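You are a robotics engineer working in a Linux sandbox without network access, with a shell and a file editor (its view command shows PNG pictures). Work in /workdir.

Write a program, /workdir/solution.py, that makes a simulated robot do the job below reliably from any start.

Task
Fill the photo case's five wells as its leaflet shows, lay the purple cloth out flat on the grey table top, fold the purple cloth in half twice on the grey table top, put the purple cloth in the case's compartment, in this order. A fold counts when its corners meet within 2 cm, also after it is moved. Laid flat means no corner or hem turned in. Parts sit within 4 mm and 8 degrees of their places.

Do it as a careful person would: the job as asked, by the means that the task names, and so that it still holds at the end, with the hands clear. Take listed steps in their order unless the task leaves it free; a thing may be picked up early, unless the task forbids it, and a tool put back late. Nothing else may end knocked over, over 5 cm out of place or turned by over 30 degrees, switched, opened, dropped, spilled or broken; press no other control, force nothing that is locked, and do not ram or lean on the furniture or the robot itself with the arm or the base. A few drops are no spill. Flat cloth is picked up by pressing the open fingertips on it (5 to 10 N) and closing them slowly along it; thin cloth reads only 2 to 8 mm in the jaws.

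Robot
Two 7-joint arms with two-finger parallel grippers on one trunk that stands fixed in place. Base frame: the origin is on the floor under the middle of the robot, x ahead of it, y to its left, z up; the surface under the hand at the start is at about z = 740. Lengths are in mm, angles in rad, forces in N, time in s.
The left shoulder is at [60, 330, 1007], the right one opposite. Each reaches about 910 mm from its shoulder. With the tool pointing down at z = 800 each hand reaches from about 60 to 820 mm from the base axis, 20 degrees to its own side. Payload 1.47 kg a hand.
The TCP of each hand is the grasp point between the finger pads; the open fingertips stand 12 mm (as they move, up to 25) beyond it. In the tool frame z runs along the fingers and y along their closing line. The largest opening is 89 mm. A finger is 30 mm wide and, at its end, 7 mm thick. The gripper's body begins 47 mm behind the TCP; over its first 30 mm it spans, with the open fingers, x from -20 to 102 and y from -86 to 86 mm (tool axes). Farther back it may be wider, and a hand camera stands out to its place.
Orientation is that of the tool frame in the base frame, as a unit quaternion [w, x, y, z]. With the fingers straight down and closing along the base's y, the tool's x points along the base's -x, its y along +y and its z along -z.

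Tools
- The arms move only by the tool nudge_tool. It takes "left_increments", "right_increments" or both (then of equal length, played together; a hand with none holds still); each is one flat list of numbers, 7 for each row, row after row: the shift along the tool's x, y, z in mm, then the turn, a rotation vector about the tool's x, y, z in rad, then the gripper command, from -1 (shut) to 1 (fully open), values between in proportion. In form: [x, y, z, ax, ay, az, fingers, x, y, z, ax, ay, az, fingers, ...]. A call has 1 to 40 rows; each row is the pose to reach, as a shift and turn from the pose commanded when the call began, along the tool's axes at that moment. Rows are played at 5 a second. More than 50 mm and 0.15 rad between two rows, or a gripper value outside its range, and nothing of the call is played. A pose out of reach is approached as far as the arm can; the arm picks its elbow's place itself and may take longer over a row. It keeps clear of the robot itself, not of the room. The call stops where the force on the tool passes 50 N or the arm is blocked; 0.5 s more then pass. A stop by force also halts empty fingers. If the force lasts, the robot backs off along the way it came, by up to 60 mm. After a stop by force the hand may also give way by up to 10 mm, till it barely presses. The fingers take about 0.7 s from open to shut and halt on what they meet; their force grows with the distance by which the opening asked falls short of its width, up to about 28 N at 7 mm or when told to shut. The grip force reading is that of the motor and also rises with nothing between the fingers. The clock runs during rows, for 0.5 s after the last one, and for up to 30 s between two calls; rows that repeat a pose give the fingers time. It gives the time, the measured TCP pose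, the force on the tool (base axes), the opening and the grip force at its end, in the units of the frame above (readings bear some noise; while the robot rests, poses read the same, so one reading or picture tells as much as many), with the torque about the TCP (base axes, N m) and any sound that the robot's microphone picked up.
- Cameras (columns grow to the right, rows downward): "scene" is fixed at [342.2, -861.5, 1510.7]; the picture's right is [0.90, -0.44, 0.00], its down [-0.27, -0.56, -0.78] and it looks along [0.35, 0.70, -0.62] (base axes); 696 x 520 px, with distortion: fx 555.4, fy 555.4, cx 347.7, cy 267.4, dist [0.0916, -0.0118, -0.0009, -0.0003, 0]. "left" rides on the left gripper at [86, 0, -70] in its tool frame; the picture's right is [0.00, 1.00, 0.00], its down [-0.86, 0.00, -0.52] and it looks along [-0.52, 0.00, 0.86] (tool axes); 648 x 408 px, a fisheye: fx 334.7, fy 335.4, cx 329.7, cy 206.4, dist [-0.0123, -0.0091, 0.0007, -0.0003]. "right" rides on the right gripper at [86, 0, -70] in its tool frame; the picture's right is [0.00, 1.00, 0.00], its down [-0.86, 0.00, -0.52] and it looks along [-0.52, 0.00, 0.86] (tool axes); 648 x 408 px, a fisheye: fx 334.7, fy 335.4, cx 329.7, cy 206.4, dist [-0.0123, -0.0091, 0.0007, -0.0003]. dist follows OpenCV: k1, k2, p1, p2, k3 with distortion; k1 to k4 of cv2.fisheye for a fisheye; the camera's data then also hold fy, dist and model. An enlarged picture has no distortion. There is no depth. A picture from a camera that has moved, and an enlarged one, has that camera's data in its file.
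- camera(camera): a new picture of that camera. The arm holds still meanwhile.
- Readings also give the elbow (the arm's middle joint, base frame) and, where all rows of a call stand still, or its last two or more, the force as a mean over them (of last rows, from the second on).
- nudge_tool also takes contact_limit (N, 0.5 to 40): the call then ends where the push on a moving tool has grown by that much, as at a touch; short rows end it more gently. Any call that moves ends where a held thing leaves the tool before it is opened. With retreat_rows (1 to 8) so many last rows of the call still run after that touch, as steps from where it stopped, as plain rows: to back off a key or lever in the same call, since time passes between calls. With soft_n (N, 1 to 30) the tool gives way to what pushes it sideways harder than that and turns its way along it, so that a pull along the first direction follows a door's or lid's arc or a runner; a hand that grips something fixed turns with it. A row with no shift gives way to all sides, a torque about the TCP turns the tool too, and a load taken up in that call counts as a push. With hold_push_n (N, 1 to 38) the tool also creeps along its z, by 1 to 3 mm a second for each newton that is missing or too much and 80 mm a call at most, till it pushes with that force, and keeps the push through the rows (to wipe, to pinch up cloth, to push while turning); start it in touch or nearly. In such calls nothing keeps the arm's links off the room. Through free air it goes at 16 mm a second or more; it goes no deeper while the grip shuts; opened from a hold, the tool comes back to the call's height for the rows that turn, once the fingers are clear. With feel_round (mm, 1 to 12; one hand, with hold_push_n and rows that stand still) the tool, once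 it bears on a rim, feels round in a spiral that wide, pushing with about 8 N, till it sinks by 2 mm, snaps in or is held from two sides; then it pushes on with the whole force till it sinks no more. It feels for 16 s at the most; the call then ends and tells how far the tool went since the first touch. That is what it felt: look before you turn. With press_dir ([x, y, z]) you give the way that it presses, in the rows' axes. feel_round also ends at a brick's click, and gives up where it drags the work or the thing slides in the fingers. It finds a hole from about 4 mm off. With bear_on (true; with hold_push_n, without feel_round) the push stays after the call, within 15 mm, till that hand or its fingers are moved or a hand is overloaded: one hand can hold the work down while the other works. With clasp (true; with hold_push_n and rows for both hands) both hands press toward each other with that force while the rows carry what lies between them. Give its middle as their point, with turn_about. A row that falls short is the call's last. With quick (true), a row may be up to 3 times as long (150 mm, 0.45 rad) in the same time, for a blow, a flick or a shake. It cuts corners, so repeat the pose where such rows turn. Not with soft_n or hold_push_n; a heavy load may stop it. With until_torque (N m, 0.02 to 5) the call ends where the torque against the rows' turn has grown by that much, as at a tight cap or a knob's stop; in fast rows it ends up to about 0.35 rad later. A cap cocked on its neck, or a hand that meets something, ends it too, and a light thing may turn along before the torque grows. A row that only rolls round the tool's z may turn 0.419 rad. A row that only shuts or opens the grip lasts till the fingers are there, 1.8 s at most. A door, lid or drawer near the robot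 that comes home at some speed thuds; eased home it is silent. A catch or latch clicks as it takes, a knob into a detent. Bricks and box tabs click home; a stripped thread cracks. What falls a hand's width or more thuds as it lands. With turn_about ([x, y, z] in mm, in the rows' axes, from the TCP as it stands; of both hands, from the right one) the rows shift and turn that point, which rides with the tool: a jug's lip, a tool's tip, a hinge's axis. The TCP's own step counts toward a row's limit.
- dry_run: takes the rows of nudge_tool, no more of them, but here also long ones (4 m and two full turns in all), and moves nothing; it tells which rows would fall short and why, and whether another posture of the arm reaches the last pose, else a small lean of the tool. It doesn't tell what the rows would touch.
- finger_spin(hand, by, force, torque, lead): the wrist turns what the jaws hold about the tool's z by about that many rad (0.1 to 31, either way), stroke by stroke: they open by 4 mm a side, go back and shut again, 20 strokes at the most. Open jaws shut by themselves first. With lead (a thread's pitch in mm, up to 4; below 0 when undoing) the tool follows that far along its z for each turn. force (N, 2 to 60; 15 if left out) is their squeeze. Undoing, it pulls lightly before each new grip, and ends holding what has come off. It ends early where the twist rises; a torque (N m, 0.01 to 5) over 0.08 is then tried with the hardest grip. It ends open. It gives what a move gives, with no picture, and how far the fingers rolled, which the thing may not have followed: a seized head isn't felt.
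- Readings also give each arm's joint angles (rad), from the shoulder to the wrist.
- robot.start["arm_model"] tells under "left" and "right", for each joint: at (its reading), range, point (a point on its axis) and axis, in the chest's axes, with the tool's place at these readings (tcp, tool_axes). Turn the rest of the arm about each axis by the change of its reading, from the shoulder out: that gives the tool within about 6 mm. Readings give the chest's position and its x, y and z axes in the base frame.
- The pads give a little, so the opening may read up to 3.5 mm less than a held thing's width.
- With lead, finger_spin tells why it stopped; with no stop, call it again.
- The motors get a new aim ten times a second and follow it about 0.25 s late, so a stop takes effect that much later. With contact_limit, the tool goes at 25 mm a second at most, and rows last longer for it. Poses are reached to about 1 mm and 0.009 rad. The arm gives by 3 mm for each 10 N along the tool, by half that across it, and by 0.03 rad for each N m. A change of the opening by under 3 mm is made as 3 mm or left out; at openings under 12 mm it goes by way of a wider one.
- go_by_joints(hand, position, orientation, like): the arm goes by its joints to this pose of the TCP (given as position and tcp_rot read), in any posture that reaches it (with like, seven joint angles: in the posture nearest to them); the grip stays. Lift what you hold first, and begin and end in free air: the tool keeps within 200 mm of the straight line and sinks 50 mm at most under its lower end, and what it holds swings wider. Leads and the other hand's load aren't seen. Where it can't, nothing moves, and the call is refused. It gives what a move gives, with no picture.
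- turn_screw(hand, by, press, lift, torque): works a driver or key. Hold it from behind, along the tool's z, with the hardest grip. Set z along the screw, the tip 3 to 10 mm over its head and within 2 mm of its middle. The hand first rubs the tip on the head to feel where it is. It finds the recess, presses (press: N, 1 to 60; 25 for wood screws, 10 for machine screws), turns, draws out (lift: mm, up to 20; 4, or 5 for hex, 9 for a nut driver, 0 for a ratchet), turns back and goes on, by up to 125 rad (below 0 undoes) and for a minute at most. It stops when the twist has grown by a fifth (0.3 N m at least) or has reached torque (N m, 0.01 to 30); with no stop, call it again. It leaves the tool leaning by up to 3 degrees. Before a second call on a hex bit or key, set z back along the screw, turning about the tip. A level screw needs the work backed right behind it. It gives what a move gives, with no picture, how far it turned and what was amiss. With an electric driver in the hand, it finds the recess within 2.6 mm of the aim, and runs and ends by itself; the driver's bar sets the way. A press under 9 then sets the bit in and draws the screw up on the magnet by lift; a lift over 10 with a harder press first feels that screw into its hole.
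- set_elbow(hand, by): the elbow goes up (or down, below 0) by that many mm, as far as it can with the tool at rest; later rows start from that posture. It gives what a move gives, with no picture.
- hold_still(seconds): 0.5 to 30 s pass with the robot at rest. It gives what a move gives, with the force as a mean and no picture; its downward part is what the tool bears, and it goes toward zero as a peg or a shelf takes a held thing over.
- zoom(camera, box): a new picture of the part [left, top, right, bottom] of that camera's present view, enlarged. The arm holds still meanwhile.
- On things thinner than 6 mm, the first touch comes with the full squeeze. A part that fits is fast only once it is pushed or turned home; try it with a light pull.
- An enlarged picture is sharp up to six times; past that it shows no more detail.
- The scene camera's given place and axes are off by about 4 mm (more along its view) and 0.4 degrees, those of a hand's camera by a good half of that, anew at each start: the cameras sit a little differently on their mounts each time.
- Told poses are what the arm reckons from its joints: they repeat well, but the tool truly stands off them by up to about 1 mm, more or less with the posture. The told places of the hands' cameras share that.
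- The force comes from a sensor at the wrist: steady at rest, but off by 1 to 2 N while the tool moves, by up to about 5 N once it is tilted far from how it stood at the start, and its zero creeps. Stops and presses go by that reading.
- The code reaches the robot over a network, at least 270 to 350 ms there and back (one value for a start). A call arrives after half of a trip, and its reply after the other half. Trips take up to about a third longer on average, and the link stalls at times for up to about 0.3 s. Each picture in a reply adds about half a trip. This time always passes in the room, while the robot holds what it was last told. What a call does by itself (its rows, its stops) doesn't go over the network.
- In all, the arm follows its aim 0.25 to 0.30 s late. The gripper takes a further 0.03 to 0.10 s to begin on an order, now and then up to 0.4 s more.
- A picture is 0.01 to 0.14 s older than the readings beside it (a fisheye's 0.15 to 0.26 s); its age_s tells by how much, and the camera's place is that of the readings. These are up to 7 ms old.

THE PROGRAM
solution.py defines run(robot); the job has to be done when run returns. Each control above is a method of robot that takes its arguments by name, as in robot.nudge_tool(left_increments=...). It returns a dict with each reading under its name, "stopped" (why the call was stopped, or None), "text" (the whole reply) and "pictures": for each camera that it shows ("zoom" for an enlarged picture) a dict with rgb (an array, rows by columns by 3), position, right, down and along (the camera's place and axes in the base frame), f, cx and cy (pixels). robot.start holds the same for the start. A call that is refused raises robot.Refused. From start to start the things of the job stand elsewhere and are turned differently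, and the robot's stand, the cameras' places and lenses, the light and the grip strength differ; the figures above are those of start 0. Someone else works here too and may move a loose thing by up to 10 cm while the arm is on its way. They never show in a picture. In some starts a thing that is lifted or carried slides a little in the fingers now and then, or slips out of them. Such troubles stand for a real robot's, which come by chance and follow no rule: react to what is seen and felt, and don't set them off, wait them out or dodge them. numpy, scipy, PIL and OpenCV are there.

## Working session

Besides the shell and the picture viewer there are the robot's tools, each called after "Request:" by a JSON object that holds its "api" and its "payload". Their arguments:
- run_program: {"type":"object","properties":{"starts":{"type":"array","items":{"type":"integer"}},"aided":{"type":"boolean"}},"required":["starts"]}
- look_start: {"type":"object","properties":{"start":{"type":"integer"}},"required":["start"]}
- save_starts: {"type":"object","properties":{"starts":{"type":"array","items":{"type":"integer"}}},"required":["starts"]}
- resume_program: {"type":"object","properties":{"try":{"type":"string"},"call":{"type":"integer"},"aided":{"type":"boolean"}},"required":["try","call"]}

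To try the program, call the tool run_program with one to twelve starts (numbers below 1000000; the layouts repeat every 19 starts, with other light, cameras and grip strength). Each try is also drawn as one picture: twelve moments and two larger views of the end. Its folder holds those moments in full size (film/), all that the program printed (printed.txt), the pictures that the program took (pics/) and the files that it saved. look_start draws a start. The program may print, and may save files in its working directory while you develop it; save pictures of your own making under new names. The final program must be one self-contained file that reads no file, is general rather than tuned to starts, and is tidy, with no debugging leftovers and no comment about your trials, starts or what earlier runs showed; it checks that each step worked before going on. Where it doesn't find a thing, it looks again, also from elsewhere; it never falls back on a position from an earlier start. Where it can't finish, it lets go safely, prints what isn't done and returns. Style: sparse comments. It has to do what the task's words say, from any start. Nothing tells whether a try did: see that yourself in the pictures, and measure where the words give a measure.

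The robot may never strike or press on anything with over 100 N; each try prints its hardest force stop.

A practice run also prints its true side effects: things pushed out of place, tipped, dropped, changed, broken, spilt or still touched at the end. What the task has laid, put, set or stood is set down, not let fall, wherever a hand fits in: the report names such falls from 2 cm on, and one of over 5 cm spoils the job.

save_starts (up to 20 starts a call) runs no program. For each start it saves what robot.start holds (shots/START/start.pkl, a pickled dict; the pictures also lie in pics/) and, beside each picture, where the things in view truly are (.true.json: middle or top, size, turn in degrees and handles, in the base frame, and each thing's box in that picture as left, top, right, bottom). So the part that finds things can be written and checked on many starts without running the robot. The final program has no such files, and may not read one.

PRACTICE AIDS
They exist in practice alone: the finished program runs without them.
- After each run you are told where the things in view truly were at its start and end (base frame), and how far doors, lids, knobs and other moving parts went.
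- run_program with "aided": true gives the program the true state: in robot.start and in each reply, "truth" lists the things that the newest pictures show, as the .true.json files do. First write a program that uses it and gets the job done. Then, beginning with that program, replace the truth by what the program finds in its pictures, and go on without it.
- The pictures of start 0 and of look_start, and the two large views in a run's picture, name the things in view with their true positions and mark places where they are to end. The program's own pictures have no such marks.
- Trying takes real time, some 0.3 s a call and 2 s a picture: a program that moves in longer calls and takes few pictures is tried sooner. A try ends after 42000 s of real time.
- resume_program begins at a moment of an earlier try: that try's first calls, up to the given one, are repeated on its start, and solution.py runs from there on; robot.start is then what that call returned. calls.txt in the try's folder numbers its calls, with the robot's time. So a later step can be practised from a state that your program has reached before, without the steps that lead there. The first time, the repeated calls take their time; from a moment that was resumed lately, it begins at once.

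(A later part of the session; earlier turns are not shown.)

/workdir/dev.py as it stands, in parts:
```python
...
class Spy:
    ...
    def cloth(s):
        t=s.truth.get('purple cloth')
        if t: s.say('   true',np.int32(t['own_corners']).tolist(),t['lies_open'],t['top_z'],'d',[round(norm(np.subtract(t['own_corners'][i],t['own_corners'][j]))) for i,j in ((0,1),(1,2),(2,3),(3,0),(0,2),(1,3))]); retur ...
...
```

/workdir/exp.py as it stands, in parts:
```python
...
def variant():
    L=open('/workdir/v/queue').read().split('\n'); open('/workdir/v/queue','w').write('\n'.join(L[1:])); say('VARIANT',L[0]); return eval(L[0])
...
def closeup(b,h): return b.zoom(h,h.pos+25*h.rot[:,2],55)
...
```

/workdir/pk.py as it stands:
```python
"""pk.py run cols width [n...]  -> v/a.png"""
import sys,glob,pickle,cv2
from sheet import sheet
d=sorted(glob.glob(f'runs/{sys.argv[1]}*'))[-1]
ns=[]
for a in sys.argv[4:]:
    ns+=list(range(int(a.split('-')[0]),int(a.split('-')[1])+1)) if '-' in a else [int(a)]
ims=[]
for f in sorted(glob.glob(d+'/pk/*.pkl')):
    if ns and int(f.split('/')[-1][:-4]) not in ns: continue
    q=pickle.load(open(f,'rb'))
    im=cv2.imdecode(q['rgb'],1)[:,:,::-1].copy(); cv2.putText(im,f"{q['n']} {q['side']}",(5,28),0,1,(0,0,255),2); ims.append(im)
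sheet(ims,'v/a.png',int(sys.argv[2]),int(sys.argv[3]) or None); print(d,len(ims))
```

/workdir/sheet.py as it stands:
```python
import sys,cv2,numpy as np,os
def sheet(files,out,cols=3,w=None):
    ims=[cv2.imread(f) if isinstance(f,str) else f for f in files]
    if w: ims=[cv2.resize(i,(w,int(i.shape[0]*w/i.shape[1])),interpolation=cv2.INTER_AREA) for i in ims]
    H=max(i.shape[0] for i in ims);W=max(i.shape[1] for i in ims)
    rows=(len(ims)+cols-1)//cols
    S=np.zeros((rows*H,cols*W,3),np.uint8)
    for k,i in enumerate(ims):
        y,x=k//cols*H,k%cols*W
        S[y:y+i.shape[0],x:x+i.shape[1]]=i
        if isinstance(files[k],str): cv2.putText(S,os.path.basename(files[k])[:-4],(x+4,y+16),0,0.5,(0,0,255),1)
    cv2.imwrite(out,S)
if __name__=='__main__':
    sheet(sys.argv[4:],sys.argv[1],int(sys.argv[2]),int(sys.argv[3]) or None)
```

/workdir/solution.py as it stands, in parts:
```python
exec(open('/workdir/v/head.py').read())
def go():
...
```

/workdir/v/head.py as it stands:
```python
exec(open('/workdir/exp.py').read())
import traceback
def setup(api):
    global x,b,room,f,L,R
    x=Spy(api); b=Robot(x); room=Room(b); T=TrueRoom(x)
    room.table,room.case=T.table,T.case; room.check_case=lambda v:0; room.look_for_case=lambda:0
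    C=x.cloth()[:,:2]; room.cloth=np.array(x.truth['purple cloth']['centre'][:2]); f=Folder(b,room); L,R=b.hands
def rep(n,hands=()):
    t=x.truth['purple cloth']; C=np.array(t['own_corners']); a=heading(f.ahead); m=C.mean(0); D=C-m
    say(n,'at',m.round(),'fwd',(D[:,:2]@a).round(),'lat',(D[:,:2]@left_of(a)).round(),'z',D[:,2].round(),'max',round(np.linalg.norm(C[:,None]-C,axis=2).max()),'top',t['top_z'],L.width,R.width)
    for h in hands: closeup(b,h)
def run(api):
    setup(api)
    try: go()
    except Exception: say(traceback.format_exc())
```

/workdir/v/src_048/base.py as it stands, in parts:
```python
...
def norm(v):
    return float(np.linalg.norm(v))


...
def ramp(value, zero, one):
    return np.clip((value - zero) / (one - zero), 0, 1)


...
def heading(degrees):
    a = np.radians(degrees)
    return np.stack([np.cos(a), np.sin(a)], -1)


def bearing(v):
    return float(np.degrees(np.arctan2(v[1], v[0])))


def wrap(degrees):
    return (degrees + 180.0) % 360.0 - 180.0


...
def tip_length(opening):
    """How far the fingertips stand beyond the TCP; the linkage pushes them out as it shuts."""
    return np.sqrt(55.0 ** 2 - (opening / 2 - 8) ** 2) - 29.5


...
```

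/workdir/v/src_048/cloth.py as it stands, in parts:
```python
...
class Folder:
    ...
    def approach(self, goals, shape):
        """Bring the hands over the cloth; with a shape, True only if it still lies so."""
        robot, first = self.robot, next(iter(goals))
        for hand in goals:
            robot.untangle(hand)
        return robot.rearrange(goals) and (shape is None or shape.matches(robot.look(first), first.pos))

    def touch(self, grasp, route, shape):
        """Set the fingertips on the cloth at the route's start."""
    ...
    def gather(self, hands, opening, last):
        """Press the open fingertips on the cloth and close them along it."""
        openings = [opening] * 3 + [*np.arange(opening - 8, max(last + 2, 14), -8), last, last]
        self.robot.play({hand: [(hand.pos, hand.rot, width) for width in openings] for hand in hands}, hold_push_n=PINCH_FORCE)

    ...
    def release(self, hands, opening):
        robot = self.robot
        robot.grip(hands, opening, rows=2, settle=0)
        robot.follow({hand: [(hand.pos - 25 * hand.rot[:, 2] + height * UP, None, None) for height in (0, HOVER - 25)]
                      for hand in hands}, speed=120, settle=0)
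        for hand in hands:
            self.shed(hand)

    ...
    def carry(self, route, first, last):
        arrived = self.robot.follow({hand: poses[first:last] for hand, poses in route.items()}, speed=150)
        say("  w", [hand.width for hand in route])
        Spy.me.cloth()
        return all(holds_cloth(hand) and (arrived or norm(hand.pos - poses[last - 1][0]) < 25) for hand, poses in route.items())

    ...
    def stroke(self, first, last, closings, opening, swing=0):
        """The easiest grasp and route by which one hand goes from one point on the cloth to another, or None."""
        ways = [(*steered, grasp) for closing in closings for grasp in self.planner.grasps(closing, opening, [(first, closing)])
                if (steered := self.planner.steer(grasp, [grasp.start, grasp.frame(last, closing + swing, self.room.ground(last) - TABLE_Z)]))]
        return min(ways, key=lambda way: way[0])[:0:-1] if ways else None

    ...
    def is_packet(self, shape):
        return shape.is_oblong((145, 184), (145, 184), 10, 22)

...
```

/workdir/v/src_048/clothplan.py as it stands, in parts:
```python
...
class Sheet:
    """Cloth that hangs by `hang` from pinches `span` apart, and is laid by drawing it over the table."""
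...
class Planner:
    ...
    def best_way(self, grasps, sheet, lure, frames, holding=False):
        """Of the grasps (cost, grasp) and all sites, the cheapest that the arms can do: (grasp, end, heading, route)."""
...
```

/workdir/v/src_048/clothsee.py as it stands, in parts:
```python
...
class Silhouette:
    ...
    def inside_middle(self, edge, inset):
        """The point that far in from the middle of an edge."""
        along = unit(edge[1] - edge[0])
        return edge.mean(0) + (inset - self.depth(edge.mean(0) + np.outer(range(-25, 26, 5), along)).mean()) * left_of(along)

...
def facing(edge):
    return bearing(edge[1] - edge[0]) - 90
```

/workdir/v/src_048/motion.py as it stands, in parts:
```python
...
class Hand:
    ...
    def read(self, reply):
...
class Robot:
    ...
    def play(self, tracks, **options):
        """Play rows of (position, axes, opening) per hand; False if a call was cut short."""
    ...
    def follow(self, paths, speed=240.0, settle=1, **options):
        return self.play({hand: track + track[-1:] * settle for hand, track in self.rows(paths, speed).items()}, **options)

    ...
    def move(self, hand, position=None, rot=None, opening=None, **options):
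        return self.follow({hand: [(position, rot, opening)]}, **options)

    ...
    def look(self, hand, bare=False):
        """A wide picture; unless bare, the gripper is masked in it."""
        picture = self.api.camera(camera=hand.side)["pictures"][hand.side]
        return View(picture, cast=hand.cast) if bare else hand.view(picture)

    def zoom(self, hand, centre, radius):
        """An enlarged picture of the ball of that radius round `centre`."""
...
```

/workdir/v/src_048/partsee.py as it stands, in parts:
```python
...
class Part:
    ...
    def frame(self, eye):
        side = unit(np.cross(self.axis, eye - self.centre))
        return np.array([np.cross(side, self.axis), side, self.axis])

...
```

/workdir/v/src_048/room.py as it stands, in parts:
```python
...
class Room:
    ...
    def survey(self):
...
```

```bash
cd /workdir; cat > v/prot.py <<'E'
import re,glob,numpy as np,sys
for d in sorted(glob.glob('runs/0[234]*')):
    try: T=open(d+'/log.txt').read().split('\n')
    except: continue
    C=None; st=0
    for l in T:
        if l.startswith('   true'): C=np.array(eval(l[8:l.index(']]')+2]),float)
        if l.startswith('PHASE fold the cloth again'): st=2
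        elif l.startswith('PHASE fold the cloth'): st=1
        elif l.startswith('PHASE'): st=0
        if l.startswith('  way') and st==1:
            m=re.search(r'\] (-?\d+) -> \[.*?\] (\d+)',l); a=np.radians(int(m[1])); g=np.radians(int(m[2]))
            s=C[:,:2]@[np.cos(a),np.sin(a)]; bot=s>s.mean(); nose=np.array([np.cos(g),np.sin(g)])
        if l.startswith('  way') and st==2:
            s=C[:,:2]@nose; lat=C[:,:2]@[-nose[1],nose[0]]
            o=np.argsort(lat); pr=[round(s[[i for i in p if not bot[i]]].mean()-s[[i for i in p if bot[i]]].mean()) for p in (o[:2],o[2:])]
            H=eval(l[l.index('[('):l.index(')]')+2]); hem=int(np.argmin([np.dot(h[1],nose) for h in H]))
            lean=[r[0] for r in eval(l[l.rindex('[['):])]
            info=(d,'protrudes',pr,'lat',round(lat[bot].mean()-lat[~bot].mean()),'spot inside bottom',round(np.dot(H[hem][1],nose)-s[bot].mean()),'lean hem,crease',lean[hem],lean[1-hem]); C0=C; st=3
        if l.startswith('  pinched') and st==3: w=eval(l[10:]); st=4
        elif st==4 and l.startswith('   true'):
            f=lambda C,m: np.linalg.norm(np.diff(C[m],axis=0))
            print(*info,'w hem,crease',w[hem],w[1-hem],'gather top,bot',round(f(C0,~bot)-f(C,~bot)),round(f(C0,bot)-f(C,bot))); st=0
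E
python3 v/prot.py 2>&1 | grep -v Warn
```

```text
runs/040_start13 protrudes [-3, -4] lat 3 spot inside bottom 16 lean hem,crease 20 10 w hem,crease 4.0 6.0 gather top,bot 37 36
runs/041_start59 protrudes [-3, -2] lat -2 spot inside bottom 16 lean hem,crease 10 0 w hem,crease 2.2 2.2 gather top,bot 39 20
runs/041_start59 protrudes [-3, -2] lat -2 spot inside bottom 19 lean hem,crease 0 20 w hem,crease 2.5 4.0 gather top,bot 42 40
runs/041_start60 protrudes [-35, -36] lat 1 spot inside bottom -16 lean hem,crease 0 0 w hem,crease 3.6 4.3 gather top,bot 38 24
runs/041_start63 protrudes [-4, -5] lat 6 spot inside bottom 14 lean hem,crease 10 0 w hem,crease 2.2 2.2 gather top,bot 37 20
runs/041_start63 protrudes [-1, -2] lat 5 spot inside bottom 16 lean hem,crease 10 0 w hem,crease 6.1 3.2 gather top,bot 39 27
runs/041_start63 protrudes [6, -17] lat -14 spot inside bottom 4 lean hem,crease 10 0 w hem,crease 6.8 2.2 gather top,bot 38 39
runs/041_start67 protrudes [-8, -8] lat 9 spot inside bottom 13 lean hem,crease 10 20 w hem,crease 4.3 6.6 gather top,bot 45 15
runs/047_start70 protrudes [0, -3] lat 1 spot inside bottom 18 lean hem,crease 20 10 w hem,crease 3.6 3.2 gather top,bot 40 38
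runs/047_start73 protrudes [-1, -5] lat 7 spot inside bottom 18 lean hem,crease 0 0 w hem,crease 2.0 3.3 gather top,bot 35 18
runs/047_start75 protrudes [1, -5] lat 6 spot inside bottom 14 lean hem,crease 10 0 w hem,crease 2.6 3.2 gather top,bot 37 35
runs/047_start77 protrudes [-6, -2] lat -3 spot inside bottom 14 lean hem,crease 20 10 w hem,crease 2.0 3.3 gather top,bot 38 35
runs/047_start77 protrudes [11, 18] lat 14 spot inside bottom 18 lean hem,crease 20 0 w hem,crease 2.0 2.0 gather top,bot 64 32
runs/047_start83 protrudes [0, -8] lat -7 spot inside bottom 19 lean hem,crease 0 0 w hem,crease 1.9 1.9 gather top,bot 38 19
runs/048_start69 protrudes [-1, 1] lat 1 spot inside bottom 16 lean hem,crease 0 20 w hem,crease 2.0 2.0 gather top,bot 33 24
runs/048_start69 protrudes [-7, -1] lat 0 spot inside bottom 18 lean hem,crease 0 20 w hem,crease 2.0 2.4 gather top,bot 22 22
runs/048_start69 protrudes [-5, -2] lat 2 spot inside bottom 16 lean hem,crease 0 20 w hem,crease 2.0 2.4 gather top,bot 17 19
runs/048_start69 protrudes [-6, 0] lat 1 spot inside bottom 16 lean hem,crease 0 20 w hem,crease 2.7 2.4 gather top,bot 31 37
runs/048_start69 protrudes [-2, 3] lat 1 spot inside bottom 20 lean hem,crease 0 20 w hem,crease 12.8 12.1 gather top,bot 25 25
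runs/048_start70 protrudes [0, 4] lat 12 spot inside bottom 15 lean hem,crease 20 10 w hem,crease 4.0 2.9 gather top,bot 42 40
runs/048_start71 protrudes [-4, -2] lat -6 spot inside bottom 17 lean hem,crease 10 10 w hem,crease 2.0 2.0 gather top,bot 37 22
runs/048_start71 protrudes [-9, -2] lat -8 spot inside bottom 17 lean hem,crease 0 20 w hem,crease 3.7 3.1 gather top,bot 36 35
runs/048_start72 protrudes [-2, 3] lat -12 spot inside bottom 21 lean hem,crease 20 10 w hem,crease 1.9 2.2 gather top,bot 36 18
runs/048_start73 protrudes [-2, 0] lat -4 spot inside bottom 16 lean hem,crease 0 0 w hem,crease 2.0 2.6 gather top,bot 34 21
runs/048_start73 protrudes [-4, -5] lat -4 spot inside bottom 17 lean hem,crease 0 0 w hem,crease 2.0 3.3 gather top,bot 23 20
runs/048_start73 protrudes [-4, -5] lat -4 spot inside bottom 16 lean hem,crease 0 0 w hem,crease 2.0 3.3 gather top,bot 19 19
runs/048_start73 protrudes [-3, -5] lat -4 spot inside bottom 16 lean hem,crease 0 0 w hem,crease 2.0 2.6 gather top,bot 20 21
runs/048_start75 protrudes [1, -1] lat 2 spot inside bottom 14 lean hem,crease 10 20 w hem,crease 1.9 0.0 gather top,bot 47 16
runs/048_start81 protrudes [2, 2] lat -9 spot inside bottom 22 lean hem,crease 20 0 w hem,crease 3.6 2.5 gather top,bot 55 41
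runs/048_start83 protrudes [7, 3] lat -5 spot inside bottom 21 lean hem,crease 0 20 w hem,crease 1.9 2.4 gather top,bot 34 19
runs/048_start85 protrudes [-3, -3] lat -4 spot inside bottom 19 lean hem,crease 10 10 w hem,crease 2.3 2.1 gather top,bot 39 38
runs/048_start85 protrudes [-2, -3] lat -4 spot inside bottom 24 lean hem,crease 10 10 w hem,crease 2.9 2.9 gather top,bot 24 23
```

```bash
cd /workdir && cat > v/e50.py <<'E'
exec(open('/workdir/v/head.py').read())
def go():
    V=variant(); f.ahead=V.get('nose',330)
    L.mount[:3]=V.get('mount',[-0.6,2.5,-0.3])
    s=f.survey(TABLE_Z+3)
    def parts(s):
        cr=min(s.edges,key=lambda e:abs(wrap(facing(e)-f.ahead))); hem=max(s.edges,key=lambda e:abs(wrap(facing(e)-f.ahead)))
        return cr,hem,heading(facing(hem)+180)
    cr,hem,n=parts(s); rep('before')
    if V['d']:
        p=s.inside_middle(cr,V.get('at',45))
        g,route=f.stroke(p,p+V['d']*n,[facing(cr)+90],V.get('sw',80)); h=g.hands[0]
        f.touch(g,route,None)
        b.play({h:[(h.pos+q*at(V['d']*n,0),h.rot,g.opening) for q in ramp(np.arange(9),3,7)]},hold_push_n=V.get('SF',4))
        rep('slid'); f.release([h],g.opening); s=f.survey(TABLE_Z+3); cr,hem,n=parts(s); rep('after')
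        b.zoom(L,at(hem.mean(0),742),60)
    spots=[s.inside_middle(hem,V.get('inset',18)),s.inside_middle(cr,22)]
    leans0=Planner.leans
    def leans(self,hand,tip,yaw,roll,opening,before):
        for c,p in leans0(self,hand,tip,yaw,roll,opening,before):
            if before or norm(tip[:2]-spots[0])>1 or p.rot[:2,2]@n>V.get('lean',0.15): yield c,p
    Planner.leans=leans
    grasps=[g for a in bearing(n)+np.array([90,-90]) for g in f.planner.grasps(a,48,[(xy,a) for xy in spots])]
    sheet=Sheet(norm(spots[0]-spots[1]),150,95,12,SLANT)
    def frames(grasp,end,goal):
        span=min(grasp.span,sheet.span-2)
        return [grasp.start,grasp.frame(grasp.middle,grasp.ahead,sheet.top,span),*sheet.carry(grasp,grasp.middle,grasp.ahead,end,goal,span),*sheet.lay(grasp,end,goal)]
    g,end,goal,route=f.planner.best_way([(0,g) for g in grasps],sheet,f.lure_packet,frames)
    B=g.hands[0]
    f.touch(g,route,None); closeup(b,B)
    f.gather(route,48,0); say('pinched',[h.width for h in route]); x.cloth(); closeup(b,B)
    f.carry(route,1,2); b.look(B)
    if V.get('lay',1):
        f.ahead,room.cloth=goal,end-75*heading(goal)
        f.lay(route,2,32); rep('laid'); s=f.survey(TABLE_Z+9); f.is_packet(s)
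E
cp v/e50.py solution.py; echo "dict(d=14)" > v/queue
```

```text
(no output)
```

Request:
{"api": "resume_program", "payload": {"try": "048_start72", "call": 58, "aided": true}}

```text
start 72: the program ran to its end; ended at 257 s after 29 calls; force stops 0; side effects: none; picture: runs/050_start72/film.png
truly, at the start (base frame, mm): orange photo case middle [464.0, -128.0, 753.0], turned 73.0 degrees; puck light middle [507.0, -393.0, 765.0], turned 83.0 degrees; macro lens middle [275.0, -355.0, 768.0], turned -94.0 degrees; ball head middle [338.0, -359.0, 777.0], turned -94.0 degrees; putty pot middle [435.0, -331.0, 767.0], turned 94.0 degrees; lens spray middle [400.0, -385.0, 780.0], turned -83.0 degrees; purple cloth middle [334.0, 171.0, 757.0], its own corners [[360.0, 288.0, 741.0], [392.0, 157.0, 740.0], [214.0, 107.0, 767.0], [235.0, 119.0, 741.0]], 27% lying open; grey table top top [598.0, -10.0, 740.0], turned 90.0 degrees; case's compartment top [411.0, -112.0, 745.0], turned 73.0 degrees; narrow plywood board middle [406.0, -364.0, 744.0], turned -94.0 degrees; nylon spacer middle [640.0, -530.0, 758.0], turned -90.0 degrees; cross coupler middle [545.0, -535.0, 753.0], turned -45.0 degrees; roller post middle [715.0, -508.0, 760.0], turned -90.0 degrees; nylon spacer middle [640.0, -560.0, 758.0], turned -90.0 degrees; roller post middle [715.0, -556.0, 760.0], turned -90.0 degrees; pin rack middle [640.0, -575.0, 747.0], turned -90.0 degrees
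truly, at the end (base frame, mm): orange photo case middle [464.0, -129.0, 753.0], turned 73.0 degrees; puck light middle [507.0, -393.0, 765.0], turned 83.0 degrees; macro lens middle [275.0, -355.0, 768.0], turned -94.0 degrees; ball head middle [338.0, -359.0, 777.0], turned -94.0 degrees; putty pot middle [435.0, -331.0, 767.0], turned 94.0 degrees; lens spray middle [400.0, -385.0, 780.0], turned -83.0 degrees; purple cloth middle [406.0, 176.0, 743.0], its own corners [[320.0, 256.0, 742.0], [330.0, 265.0, 741.0], [329.0, 263.0, 741.0], [320.0, 236.0, 744.0]], 26% lying open; grey table top top [598.0, -10.0, 740.0], turned 90.0 degrees; case's compartment top [411.0, -112.0, 745.0], turned 73.0 degrees; narrow plywood board middle [406.0, -364.0, 744.0], turned -94.0 degrees; cross coupler middle [545.0, -535.0, 753.0], turned -45.0 degrees; nylon spacer middle [640.0, -530.0, 758.0], turned -90.0 degrees
```

```bash
cd /workdir && ./ll; ls runs/050*/pk | tr '\n' ' '; grep -n "zoom\|camera" runs/050*/log.txt | cut -c1-60
```

```text
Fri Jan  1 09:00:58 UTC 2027
== runs/050_start72
   true [[428,413,741],[419,404,741],[253,108,744],[257,119,742]] 0.51 753 d [13,339,12,340,352,328]
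VARIANT dict(d=14)
survey [410.1,218.6] 50.1 [([399,27],0),([569,322],0),([424,409],0),([253,109],0)] [168,339,169,343]
   true [[428,413,741],[419,404,741],[253,108,744],[257,119,742]] 0.51 753 d [13,339,12,340,352,328]
before at [339,261,742] fwd [1,-2,2,-0] lat [176,164,-176,-164] z [-1,-1,2,0] max 352 top 753 88.8 31.4
slid at [346,257,742] fwd [1,-3,3,-0] lat [172,160,-171,-160] z [-1,-1,2,0] max 343 top 750 80.3 31.4
survey [420.2,212.4] 50.2 [([405,20],0),([578,319],0),([429,401],0),([262,108],0)] [169,345,170,335]
   true [[433,405,741],[424,397,741],[262,107,744],[266,118,742]] 0.51 750 d [12,332,12,332,344,321]
after at [346,257,742] fwd [1,-3,2,-0] lat [172,160,-172,-160] z [-1,-1,2,0] max 344 top 750 88.8 31.4
  way 5.1 [('r',[363,245],-29),('l',[475,180],-209)] -119 -> [410,105] 270 
pinched [6.3,4.4]
   true [[433,390,741],[428,386,741],[268,130,744],[273,141,742]] 0.46 763 d [6,302,12,296,308,290]
   true [[351,252,756],[358,251,746],[347,234,745],[341,246,770]] 0.06 931 d [12,20,28,18,21,30]
   true [[319,285,741],[330,293,741],[330,288,741],[321,258,743]] 0.24 794 d [14,5,31,27,11,36]
laid at [325,255,742] fwd [-1,-10,-8,19] lat [-5,5,4,-5] z [0,-1,-1,2] max 31 top 774 31.4 31.8
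survey [407.4,174.7] 25.8 [([497,92],0),([488,263],0.4),([319,262],0.6),([327,86],0)] [178,170,172,169]
   true [[320,256,742],[330,265,741],[329,263,741],[320,236,744]] 0.26 774 d [13,2,29,20,11,31]
  oblong [169.2,170.3,171.8,178.1] 2 2 -9.5907
0
002.pkl 003.pkl 009.pkl 011.pkl 012.pkl 013.pkl 016.pkl 018.pkl 020.pkl 025.pkl 026.pkl 028.pkl 029.pkl 4:[2] camera {camera: left} real=1.6/3
5:[3] zoom {camera: left, box: [195.0, 43.0, 469.0, 317.0]} 
15:[9] camera {camera: left} real=1.6/43
17:[11] camera {camera: left} real=1.5/49
18:[12] zoom {camera: left, box: [199.0, 44.0, 472.0, 317.0]
22:[13] zoom {camera: left, box: [245.0, 155.0, 323.0, 235.0
26:[16] zoom {camera: right, box: [194.0, 127.0, 466.0, 395.
30:[18] zoom {camera: right, box: [194.0, 127.0, 466.0, 395.
34:[20] camera {camera: right} real=4.2/196
41:[25] camera {camera: right} real=1.5/265
42:[26] camera {camera: left} real=1.5/267
45:[28] camera {camera: left} real=1.3/274
46:[29] zoom {camera: left, box: [241.0, 89.0, 425.0, 272.0]
```

```bash
cd /workdir; python3 pk.py 050 3 430 12 13 16 18 20 29; ./lx 050_start72 4 24 230 | grep -v "camera\|zoom"
```

```text
runs/050_start72 6
[4] {left: 11,right: 11} t=182 L[442,198,825] F[0.2,-0.7,0.2] w79 q[0.8,0,-0.5,2.5,0,0.6,-0.2] R[390,-290,1027] F[0.1,0.2,0.4] w31 q[-0.2,-0.5,0.2,2.3,0.1,1.3,0]
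[5] {left: 15,contact_limit: 5} t=186 L[442,198,757] F[0.5,-0.2,1.1] w79 q[0.8,0.2,-0.5,2.5,0.3,0.4,-0.4] !! ["stopped in row 15 (left hand): touch
[6] {left: 9,hold_push_n: 4} t=189 L[454,192,757] F[-0.5,0.4,3.8] w80 q[0.8,0.3,-0.4,2.4,0.3,0.5,-0.4]
slid at [346,257,742] fwd [1,-3,3,-0] lat [172,160,-171,-160] z [-1,-1,2,0] max 343 top 750 80 31
[7] {left: 2} t=190 L[454,192,757] F[-0.5,0.4,3.8] w80 q[0.8,0.3,-0.4,2.4,0.3,0.5,-0.4]
[8] {left: 4} t=192 L[453,192,825] F[0,-0.5,0.3] w79 q[0.8,0.1,-0.5,2.4,0.1,0.7,-0.2]
[10] {left: 11,right: 11} t=196 L[376,188,1140] F[0.8,-0.4,0.1] w88 q[0.7,-0.5,0,2.1,-0.4,1.5,1.4] R[390,-290,1026] F[0.5,-0.1,0.4] w31 q[-0.2,-0.5,0.3,2.3,0.1,1.3,0.1]
survey [420,212] 50 [([405,20],0),([578,319],0),([429,401],0),([262,108],0)] [169,345,170,335]
   true [[433,405,741],[424,397,741],[262,107,744],[266,118,742]] 0.51 750 d [12,332,12,332,344,321]
after at [346,257,742] fwd [1,-3,2,-0] lat [172,160,-172,-160] z [-1,-1,2,0] max 344 top 750 88 31
  way 5.1 [('r',[363,245],-29),('l',[475,180],-209)] -119 -> [410,105] 270 [[10,20,20,20,20,16,20,20],[20,20,10,10,10,11,19,24]]
[14] {right: 37,left: 37} t=222 L[481,176,835] F[0.2,-1.1,-0.3] w48 q[0.9,0.4,-0.6,1.9,0.2,1.2,-0.3] R[362,246,834] F[-0.4,0.4,0.3] w47 q[0.9,0.8,0.4,1.3,-0.5,1.2,-1.2]
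[15] {right: 15,left: 15,contact_limit: 5} t=226 L[482,176,768] F[0.1,-0.9,0.9] w48 q[0.8,0.5,-0.5,2,0.2,1.1,-0.3] R[360,248,766] F[-0.3,0.8,0.9] w47 q[0.9,0.9,0.4,1.3,-0.6,1,-1.2] !! ["stopped in row 15 (left hand): touch
[17] {right: 9,left: 9,hold_push_n: 8} t=235 L[482,175,769] F[-0.8,-0.9,8.8] w4.4 q[0.8,0.5,-0.5,2,0.2,1.1,-0.3] R[361,249,768] F[0.4,-1.4,8.1] w6.3 q[0.9,0.9,0.4,1.3,-0.6,1,-1.2]
pinched [6.3,4.4]
   true [[433,390,741],[428,386,741],[268,130,744],[273,141,742]] 0.46 763 d [6,302,12,296,308,290]
[19] {right: 7,left: 7} t=238 L[480,178,937] F[-0.1,-1,0] w4.4 q[0.1,0.2,0.3,1.8,-0.1,1.5,-0.1] R[355,246,933] F[0.2,0.9,-0.5] w2.2 q[1,0.8,0.4,1.1,-0.6,1.4,-1.2]
  w [2.2,4.4]
   true [[351,252,756],[358,251,746],[347,234,745],[341,246,770]] 0.06 931 d [12,20,28,18,21,30]
[21] {right: 17,left: 17} t=243 L[480,135,803] F[0.2,-0.8,-0.1] w4.4 q[0.2,0.5,0.3,1.9,-0.2,1.1,0.7] R[346,132,800] F[0.6,0.1,0.8] w2.2 q[0.2,0.5,0.8,2.2,-0.4,0.3,-2]
  w [2.2,4.4]
   true [[319,285,741],[330,293,741],[330,288,741],[321,258,743]] 0.24 794 d [14,5,31,27,11,36]
[22] {right: 11,left: 11,contact_limit: 6} t=246 L[478,96,776] F[0.5,-1.2,0.1] w4.4 q[0.4,0.6,0.2,1.8,-0.4,1.2,0.9] R[344,95,776] F[0.7,0.2,1.9] w2.2 q[0.1,0.5,0.7,2.3,-0.4,0.2,-2]
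[23] {right: 2,left: 2} t=248 L[478,108,782] F[0.3,-1,0] w31 q[0.4,0.6,0.2,1.8,-0.4,1.2,0.9] R[345,108,780] F[0.6,0.2,0.9] w31 q[0.2,0.5,0.7,2.3,-0.4,0.2,-2]
[24] {right: 4,left: 4} t=249 L[482,99,850] F[0.3,-1.3,-0.1] w31 q[0.4,0.5,0.3,1.8,-0.3,1.3,0.8] R[345,100,849] F[0.6,-0.4,0.6] w31 q[-0.1,0.4,1.1,2.3,-0.2,0.4,-2.1]
```

View /workdir/v/a.png

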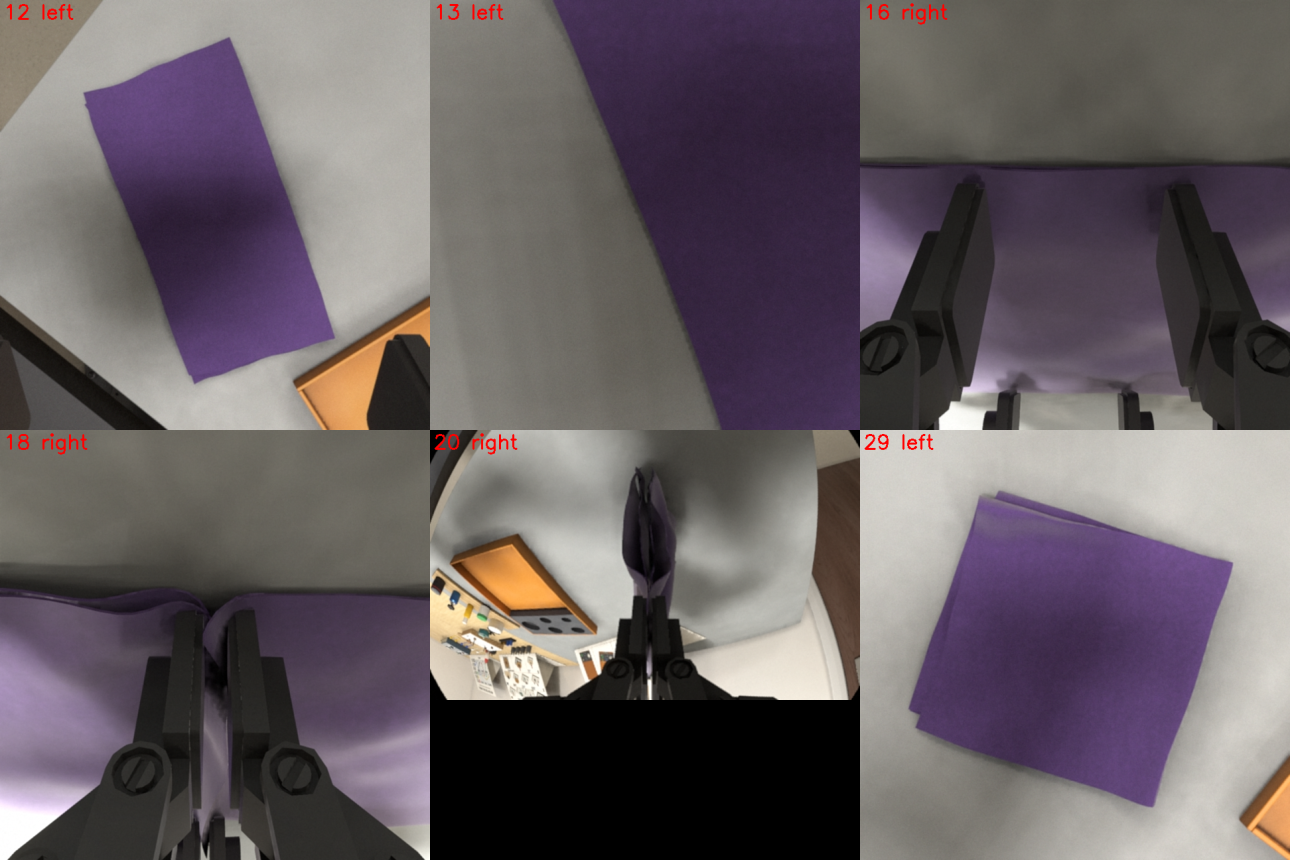

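```bash
cd /workdir && python3 - <<'E'
s=open('v/e50.py').read()
i=s.index("    B=g.hands[0]"); j=s.index("    f.carry(route,1,2)")
s=s[:i]+'''    B,A=g.hands; W=V.get('W',80); pB,rB,_=route[B][0]; pB=pB+(tip_length(48)-tip_length(W))*rB[:,2]
    f.approach({A:(route[A][0][0]+HOVER*UP,route[A][0][1],48),B:(pB+HOVER*UP,rB,W)},None)
    b.follow({A:[(route[A][0][0]-2*UP,None,None)],B:[(pB+25*UP-at(30*n,0),None,None)]},speed=25,settle=0,contact_limit=5)
    f.gather([A],48,0); say('A',A.width); x.cloth(); p=A.pos
    def pic(): b.zoom(B,at(hem.mean(0)+10*n,750),70)
    pic()
    for z in V['lift']: b.move(A,p+z*UP,speed=60); x.cloth(); pic()
    b.follow({B:[(pB+45*UP-at(30*n,0),None,None),(pB+45*UP,None,None)]})
    b.move(B,pB-2*UP,speed=25,settle=0,contact_limit=5); pic()
    for ws in ([W]*3+[*np.arange(W-8,30,-8)],[28,20,0,0]):
        w0=B.opening; b.play({B:[(B.pos-(tip_length(max(w,16))-tip_length(w0))*rB[:,2],B.rot,w) for w in ws]},hold_push_n=V.get('F',6)); pic()
    say('pinched',[h.width for h in route]); x.cloth()
'''+s[j:]
open('v/e51.py','w').write(s)
E
cp v/e51.py solution.py; echo "dict(d=0,inset=22,lift=[20,45])" > v/queue
```

```text
(no output)
```

Request:
{"api": "resume_program", "payload": {"try": "048_start72", "call": 58, "aided": true}}

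```text
start 72: the program ran to its end; ended at 256 s after 29 calls; force stops 0; side effects: none; picture: runs/051_start72/film.png
truly, at the start (base frame, mm): orange photo case middle [464.0, -128.0, 753.0], turned 73.0 degrees; puck light middle [507.0, -393.0, 765.0], turned 83.0 degrees; macro lens middle [275.0, -355.0, 768.0], turned -94.0 degrees; ball head middle [338.0, -359.0, 777.0], turned -94.0 degrees; putty pot middle [435.0, -331.0, 767.0], turned 94.0 degrees; lens spray middle [400.0, -385.0, 780.0], turned -83.0 degrees; purple cloth middle [334.0, 171.0, 757.0], its own corners [[360.0, 288.0, 741.0], [392.0, 157.0, 740.0], [214.0, 107.0, 767.0], [235.0, 119.0, 741.0]], 27% lying open; grey table top top [598.0, -10.0, 740.0], turned 90.0 degrees; case's compartment top [411.0, -112.0, 745.0], turned 73.0 degrees; narrow plywood board middle [406.0, -364.0, 744.0], turned -94.0 degrees; nylon spacer middle [640.0, -530.0, 758.0], turned -90.0 degrees; cross coupler middle [545.0, -535.0, 753.0], turned -45.0 degrees; roller post middle [715.0, -508.0, 760.0], turned -90.0 degrees; nylon spacer middle [640.0, -560.0, 758.0], turned -90.0 degrees; roller post middle [715.0, -556.0, 760.0], turned -90.0 degrees; pin rack middle [640.0, -575.0, 747.0], turned -90.0 degrees
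truly, at the end (base frame, mm): orange photo case middle [464.0, -129.0, 753.0], turned 73.0 degrees; puck light middle [507.0, -393.0, 765.0], turned 83.0 degrees; macro lens middle [275.0, -355.0, 768.0], turned -94.0 degrees; ball head middle [338.0, -359.0, 777.0], turned -94.0 degrees; putty pot middle [435.0, -331.0, 767.0], turned 94.0 degrees; lens spray middle [400.0, -385.0, 780.0], turned -83.0 degrees; purple cloth middle [421.0, 181.0, 748.0], its own corners [[318.0, 247.0, 741.0], [418.0, 301.0, 741.0], [381.0, 231.0, 742.0], [303.0, 208.0, 748.0]], 31% lying open; grey table top top [598.0, -10.0, 740.0], turned 90.0 degrees; case's compartment top [411.0, -112.0, 745.0], turned 73.0 degrees; narrow plywood board middle [406.0, -364.0, 744.0], turned -94.0 degrees; cross coupler middle [545.0, -535.0, 753.0], turned -45.0 degrees; nylon spacer middle [640.0, -530.0, 758.0], turned -90.0 degrees
```

```bash
cd /workdir && ./ll; cat > zs <<'E'
#!/bin/bash
# zs cols width [skip]: zooms of the last run
cd /workdir; d=$(ls -d runs/* | tail -1); python3 pk.py ${d#runs/} $1 $2 $(grep '\] zoom' $d/log.txt | sed 's/^\[\([0-9]*\).*/\1/' | tail -n +$((${3:-0}+1)))
E
chmod +x zs; ./zs 4 350 1
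```

```text
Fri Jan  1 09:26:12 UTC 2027
== runs/051_start72
   true [[428,413,741],[419,404,741],[253,108,744],[257,119,742]] 0.51 753 d [13,339,12,340,352,328]
VARIANT dict(d=0,inset=22,lift=[20,45])
survey [410.1,218.6] 50.1 [([399,27],0),([569,322],0),([424,409],0),([253,109],0)] [168,339,169,343]
   true [[428,413,741],[419,404,741],[253,108,744],[257,119,742]] 0.51 753 d [13,339,12,340,352,328]
before at [339,261,742] fwd [1,-2,2,-0] lat [176,164,-176,-164] z [-1,-1,2,0] max 352 top 753 88.8 31.4
  way 5.2 [('r',[357,250],-30),('l',[462,188],-210)] -120 -> [410,105] 270 
A 4.4
   true [[443,398,741],[432,392,741],[274,100,744],[276,111,742]] 0.48 759 d [13,332,11,332,343,321]
   true [[443,399,741],[432,393,741],[273,99,744],[276,111,742]] 0.47 775 d [13,334,13,333,345,322]
   true [[443,389,741],[432,383,741],[283,104,744],[286,116,742]] 0.44 803 d [13,316,13,315,327,304]
pinched [11.8,4.4]
   true [[412,374,741],[406,367,741],[281,139,744],[286,155,741]] 0.4 803 d [9,260,17,253,269,244]
   true [[338,259,777],[396,262,741],[355,219,742],[336,261,798]] 0.1 951 d [68,59,73,21,56,83]
   true [[316,272,741],[415,332,741],[377,254,741],[313,222,744]] 0.27 810 d [116,87,72,50,64,150]
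laid at [355,247,743] fwd [-0,-54,16,39] lat [-37,63,26,-52] z [-2,-2,-1,5] max 148 top 774 31.4 31.8
survey [413,176.1] 30.5 [([492,93],0.6),([525,254],0.1),([427,294],1.4),([331,241],2.6),([305,204],5.3),([336,63],0)] [176,164,204,227]
   true [[318,247,741],[418,301,741],[381,231,742],[303,208,748]] 0.31 774 d [114,79,82,42,65,148]
  oblong [164.2,175.5,204.4,226.9] 20.772097 20.772097 -37.950394
0
runs/051_start72 7
```

View /workdir/v/a.png

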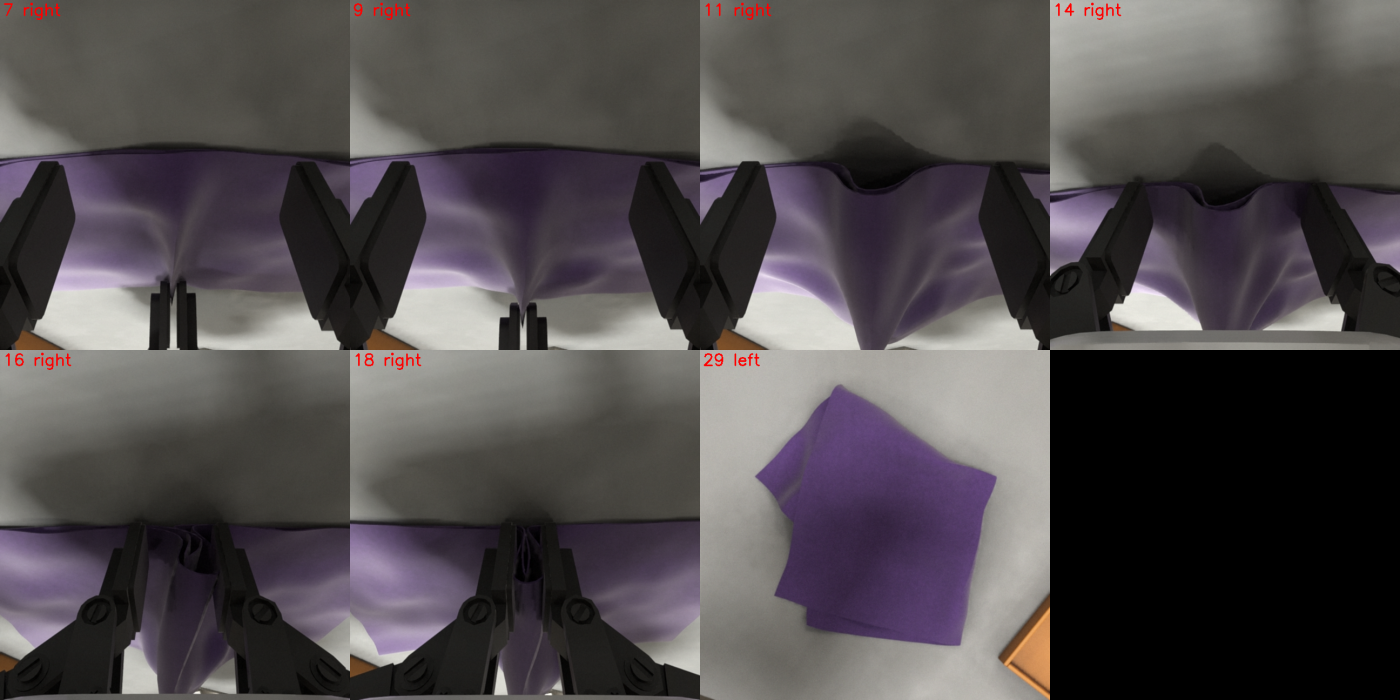

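```bash
cd /workdir && grep "^  w " runs/051*/log.txt; python3 - <<'E'
s=open('v/e50.py').read()
i=s.index("    B=g.hands[0]"); j=s.index("    f.carry(route,1,2)")
s=s[:i]+'''    B,A=g.hands
    f.touch(g,route,None)
    def pic(): b.zoom(B,at(hem.mean(0)+10*n,750),50)
    b.play({A:[(A.pos,A.rot,w) for w in (48,48,48,40,32,24,16,0,0)],B:[(B.pos,B.rot,48)]*9},hold_push_n=V.get('F',7)); say('A',A.width); x.cloth()
    b.move(A,A.pos+V['lift']*UP-at(V.get('back',4)*n,0),speed=60); x.cloth(); pic()
    for ws in ([48,40,32,24],[16,0,0]):
        b.play({B:[(B.pos,B.rot,w) for w in ws]},hold_push_n=V.get('F',7)); pic()
    say('pinched',[h.width for h in route]); x.cloth()
'''+s[j:].replace('b.look(B)','closeup(b,B)')
open('v/e52.py','w').write(s)
E
cp v/e52.py solution.py; echo "dict(d=0,inset=16,lift=35)" > v/queue
```

```text
  w [11.5, 4.4]
  w [11.5, 4.4]
```

Request:
{"api": "resume_program", "payload": {"try": "048_start72", "call": 58, "aided": true}}

```text
start 72: the program ran to its end; ended at 249 s after 23 calls; force stops 0; side effects: none; picture: runs/052_start72/film.png
truly, at the start (base frame, mm): orange photo case middle [464.0, -128.0, 753.0], turned 73.0 degrees; puck light middle [507.0, -393.0, 765.0], turned 83.0 degrees; macro lens middle [275.0, -355.0, 768.0], turned -94.0 degrees; ball head middle [338.0, -359.0, 777.0], turned -94.0 degrees; putty pot middle [435.0, -331.0, 767.0], turned 94.0 degrees; lens spray middle [400.0, -385.0, 780.0], turned -83.0 degrees; purple cloth middle [334.0, 171.0, 757.0], its own corners [[360.0, 288.0, 741.0], [392.0, 157.0, 740.0], [214.0, 107.0, 767.0], [235.0, 119.0, 741.0]], 27% lying open; grey table top top [598.0, -10.0, 740.0], turned 90.0 degrees; case's compartment top [411.0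, -112.0, 745.0], turned 73.0 degrees; narrow plywood board middle [406.0, -364.0, 744.0], turned -94.0 degrees; nylon spacer middle [640.0, -530.0, 758.0], turned -90.0 degrees; cross coupler middle [545.0, -535.0, 753.0], turned -45.0 degrees; roller post middle [715.0, -508.0, 760.0], turned -90.0 degrees; nylon spacer middle [640.0, -560.0, 758.0], turned -90.0 degrees; roller post middle [715.0, -556.0, 760.0], turned -90.0 degrees; pin rack middle [640.0, -575.0, 747.0], turned -90.0 degrees
truly, at the end (base frame, mm): orange photo case middle [464.0, -129.0, 753.0], turned 73.0 degrees; puck light middle [507.0, -393.0, 765.0], turned 83.0 degrees; macro lens middle [275.0, -355.0, 768.0], turned -94.0 degrees; ball head middle [338.0, -359.0, 777.0], turned -94.0 degrees; putty pot middle [435.0, -331.0, 767.0], turned 94.0 degrees; lens spray middle [400.0, -385.0, 780.0], turned -83.0 degrees; purple cloth middle [406.0, 176.0, 743.0], its own corners [[326.0, 261.0, 742.0], [324.0, 258.0, 742.0], [328.0, 262.0, 741.0], [326.0, 243.0, 741.0]], 25% lying open; grey table top top [598.0, -10.0, 740.0], turned 90.0 degrees; case's compartment top [411.0, -112.0, 745.0], turned 73.0 degrees; narrow plywood board middle [406.0, -364.0, 744.0], turned -94.0 degrees; cross coupler middle [545.0, -535.0, 753.0], turned -45.0 degrees; nylon spacer middle [640.0, -530.0, 758.0], turned -90.0 degrees
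```

```bash
cd /workdir && ./ll; grep "^  w " runs/052*/log.txt; ./zs 3 420 1
```

```text
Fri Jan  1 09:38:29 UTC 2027
== runs/052_start72
   true [[428,413,741],[419,404,741],[253,108,744],[257,119,742]] 0.51 753 d [13,339,12,340,352,328]
VARIANT dict(d=0,inset=16,lift=35)
survey [410.1,218.6] 50.1 [([399,27],0),([569,322],0),([424,409],0),([253,109],0)] [168,339,169,343]
   true [[428,413,741],[419,404,741],[253,108,744],[257,119,742]] 0.51 753 d [13,339,12,340,352,328]
before at [339,261,742] fwd [1,-2,2,-0] lat [176,164,-176,-164] z [-1,-1,2,0] max 352 top 753 88.8 31.4
  way 5.1 [('r',[351,253],-30),('l',[462,188],-210)] -120 -> [410,105] 270 
A 4.1
   true [[445,400,741],[434,394,741],[271,102,744],[274,114,742]] 0.48 761 d [13,334,13,333,345,322]
   true [[447,398,741],[436,393,741],[275,101,744],[277,113,742]] 0.46 790 d [12,333,12,332,343,322]
pinched [5.2,4.1]
   true [[429,392,741],[424,387,741],[272,124,743],[276,137,741]] 0.43 790 d [7,304,14,297,311,291]
   true [[348,287,766],[348,283,766],[342,266,758],[344,263,775]] 0.08 937 d [4,20,17,26,23,22]
   true [[322,285,741],[321,281,741],[328,285,741],[329,266,741]] 0.23 793 d [4,8,19,20,6,17]
laid at [326,256,742] fwd [-5,-2,-6,13] lat [-0,-2,2,0] z [0,0,-0,-0] max 19 top 769 31.4 31.4
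survey [409.8,173.9] 24.9 [([493,91],0),([490,261],0),([325,260],0),([328,89],0)] [170,168,170,168]
   true [[326,261,742],[324,258,742],[328,262,741],[326,243,741]] 0.25 769 d [4,6,19,18,2,15]
  oblong [167.6,167.6,169.8,170.3] 2 3 -2.8
0
  w [3.0, 4.1]
  w [3.0, 3.0]
runs/052_start72 5
```

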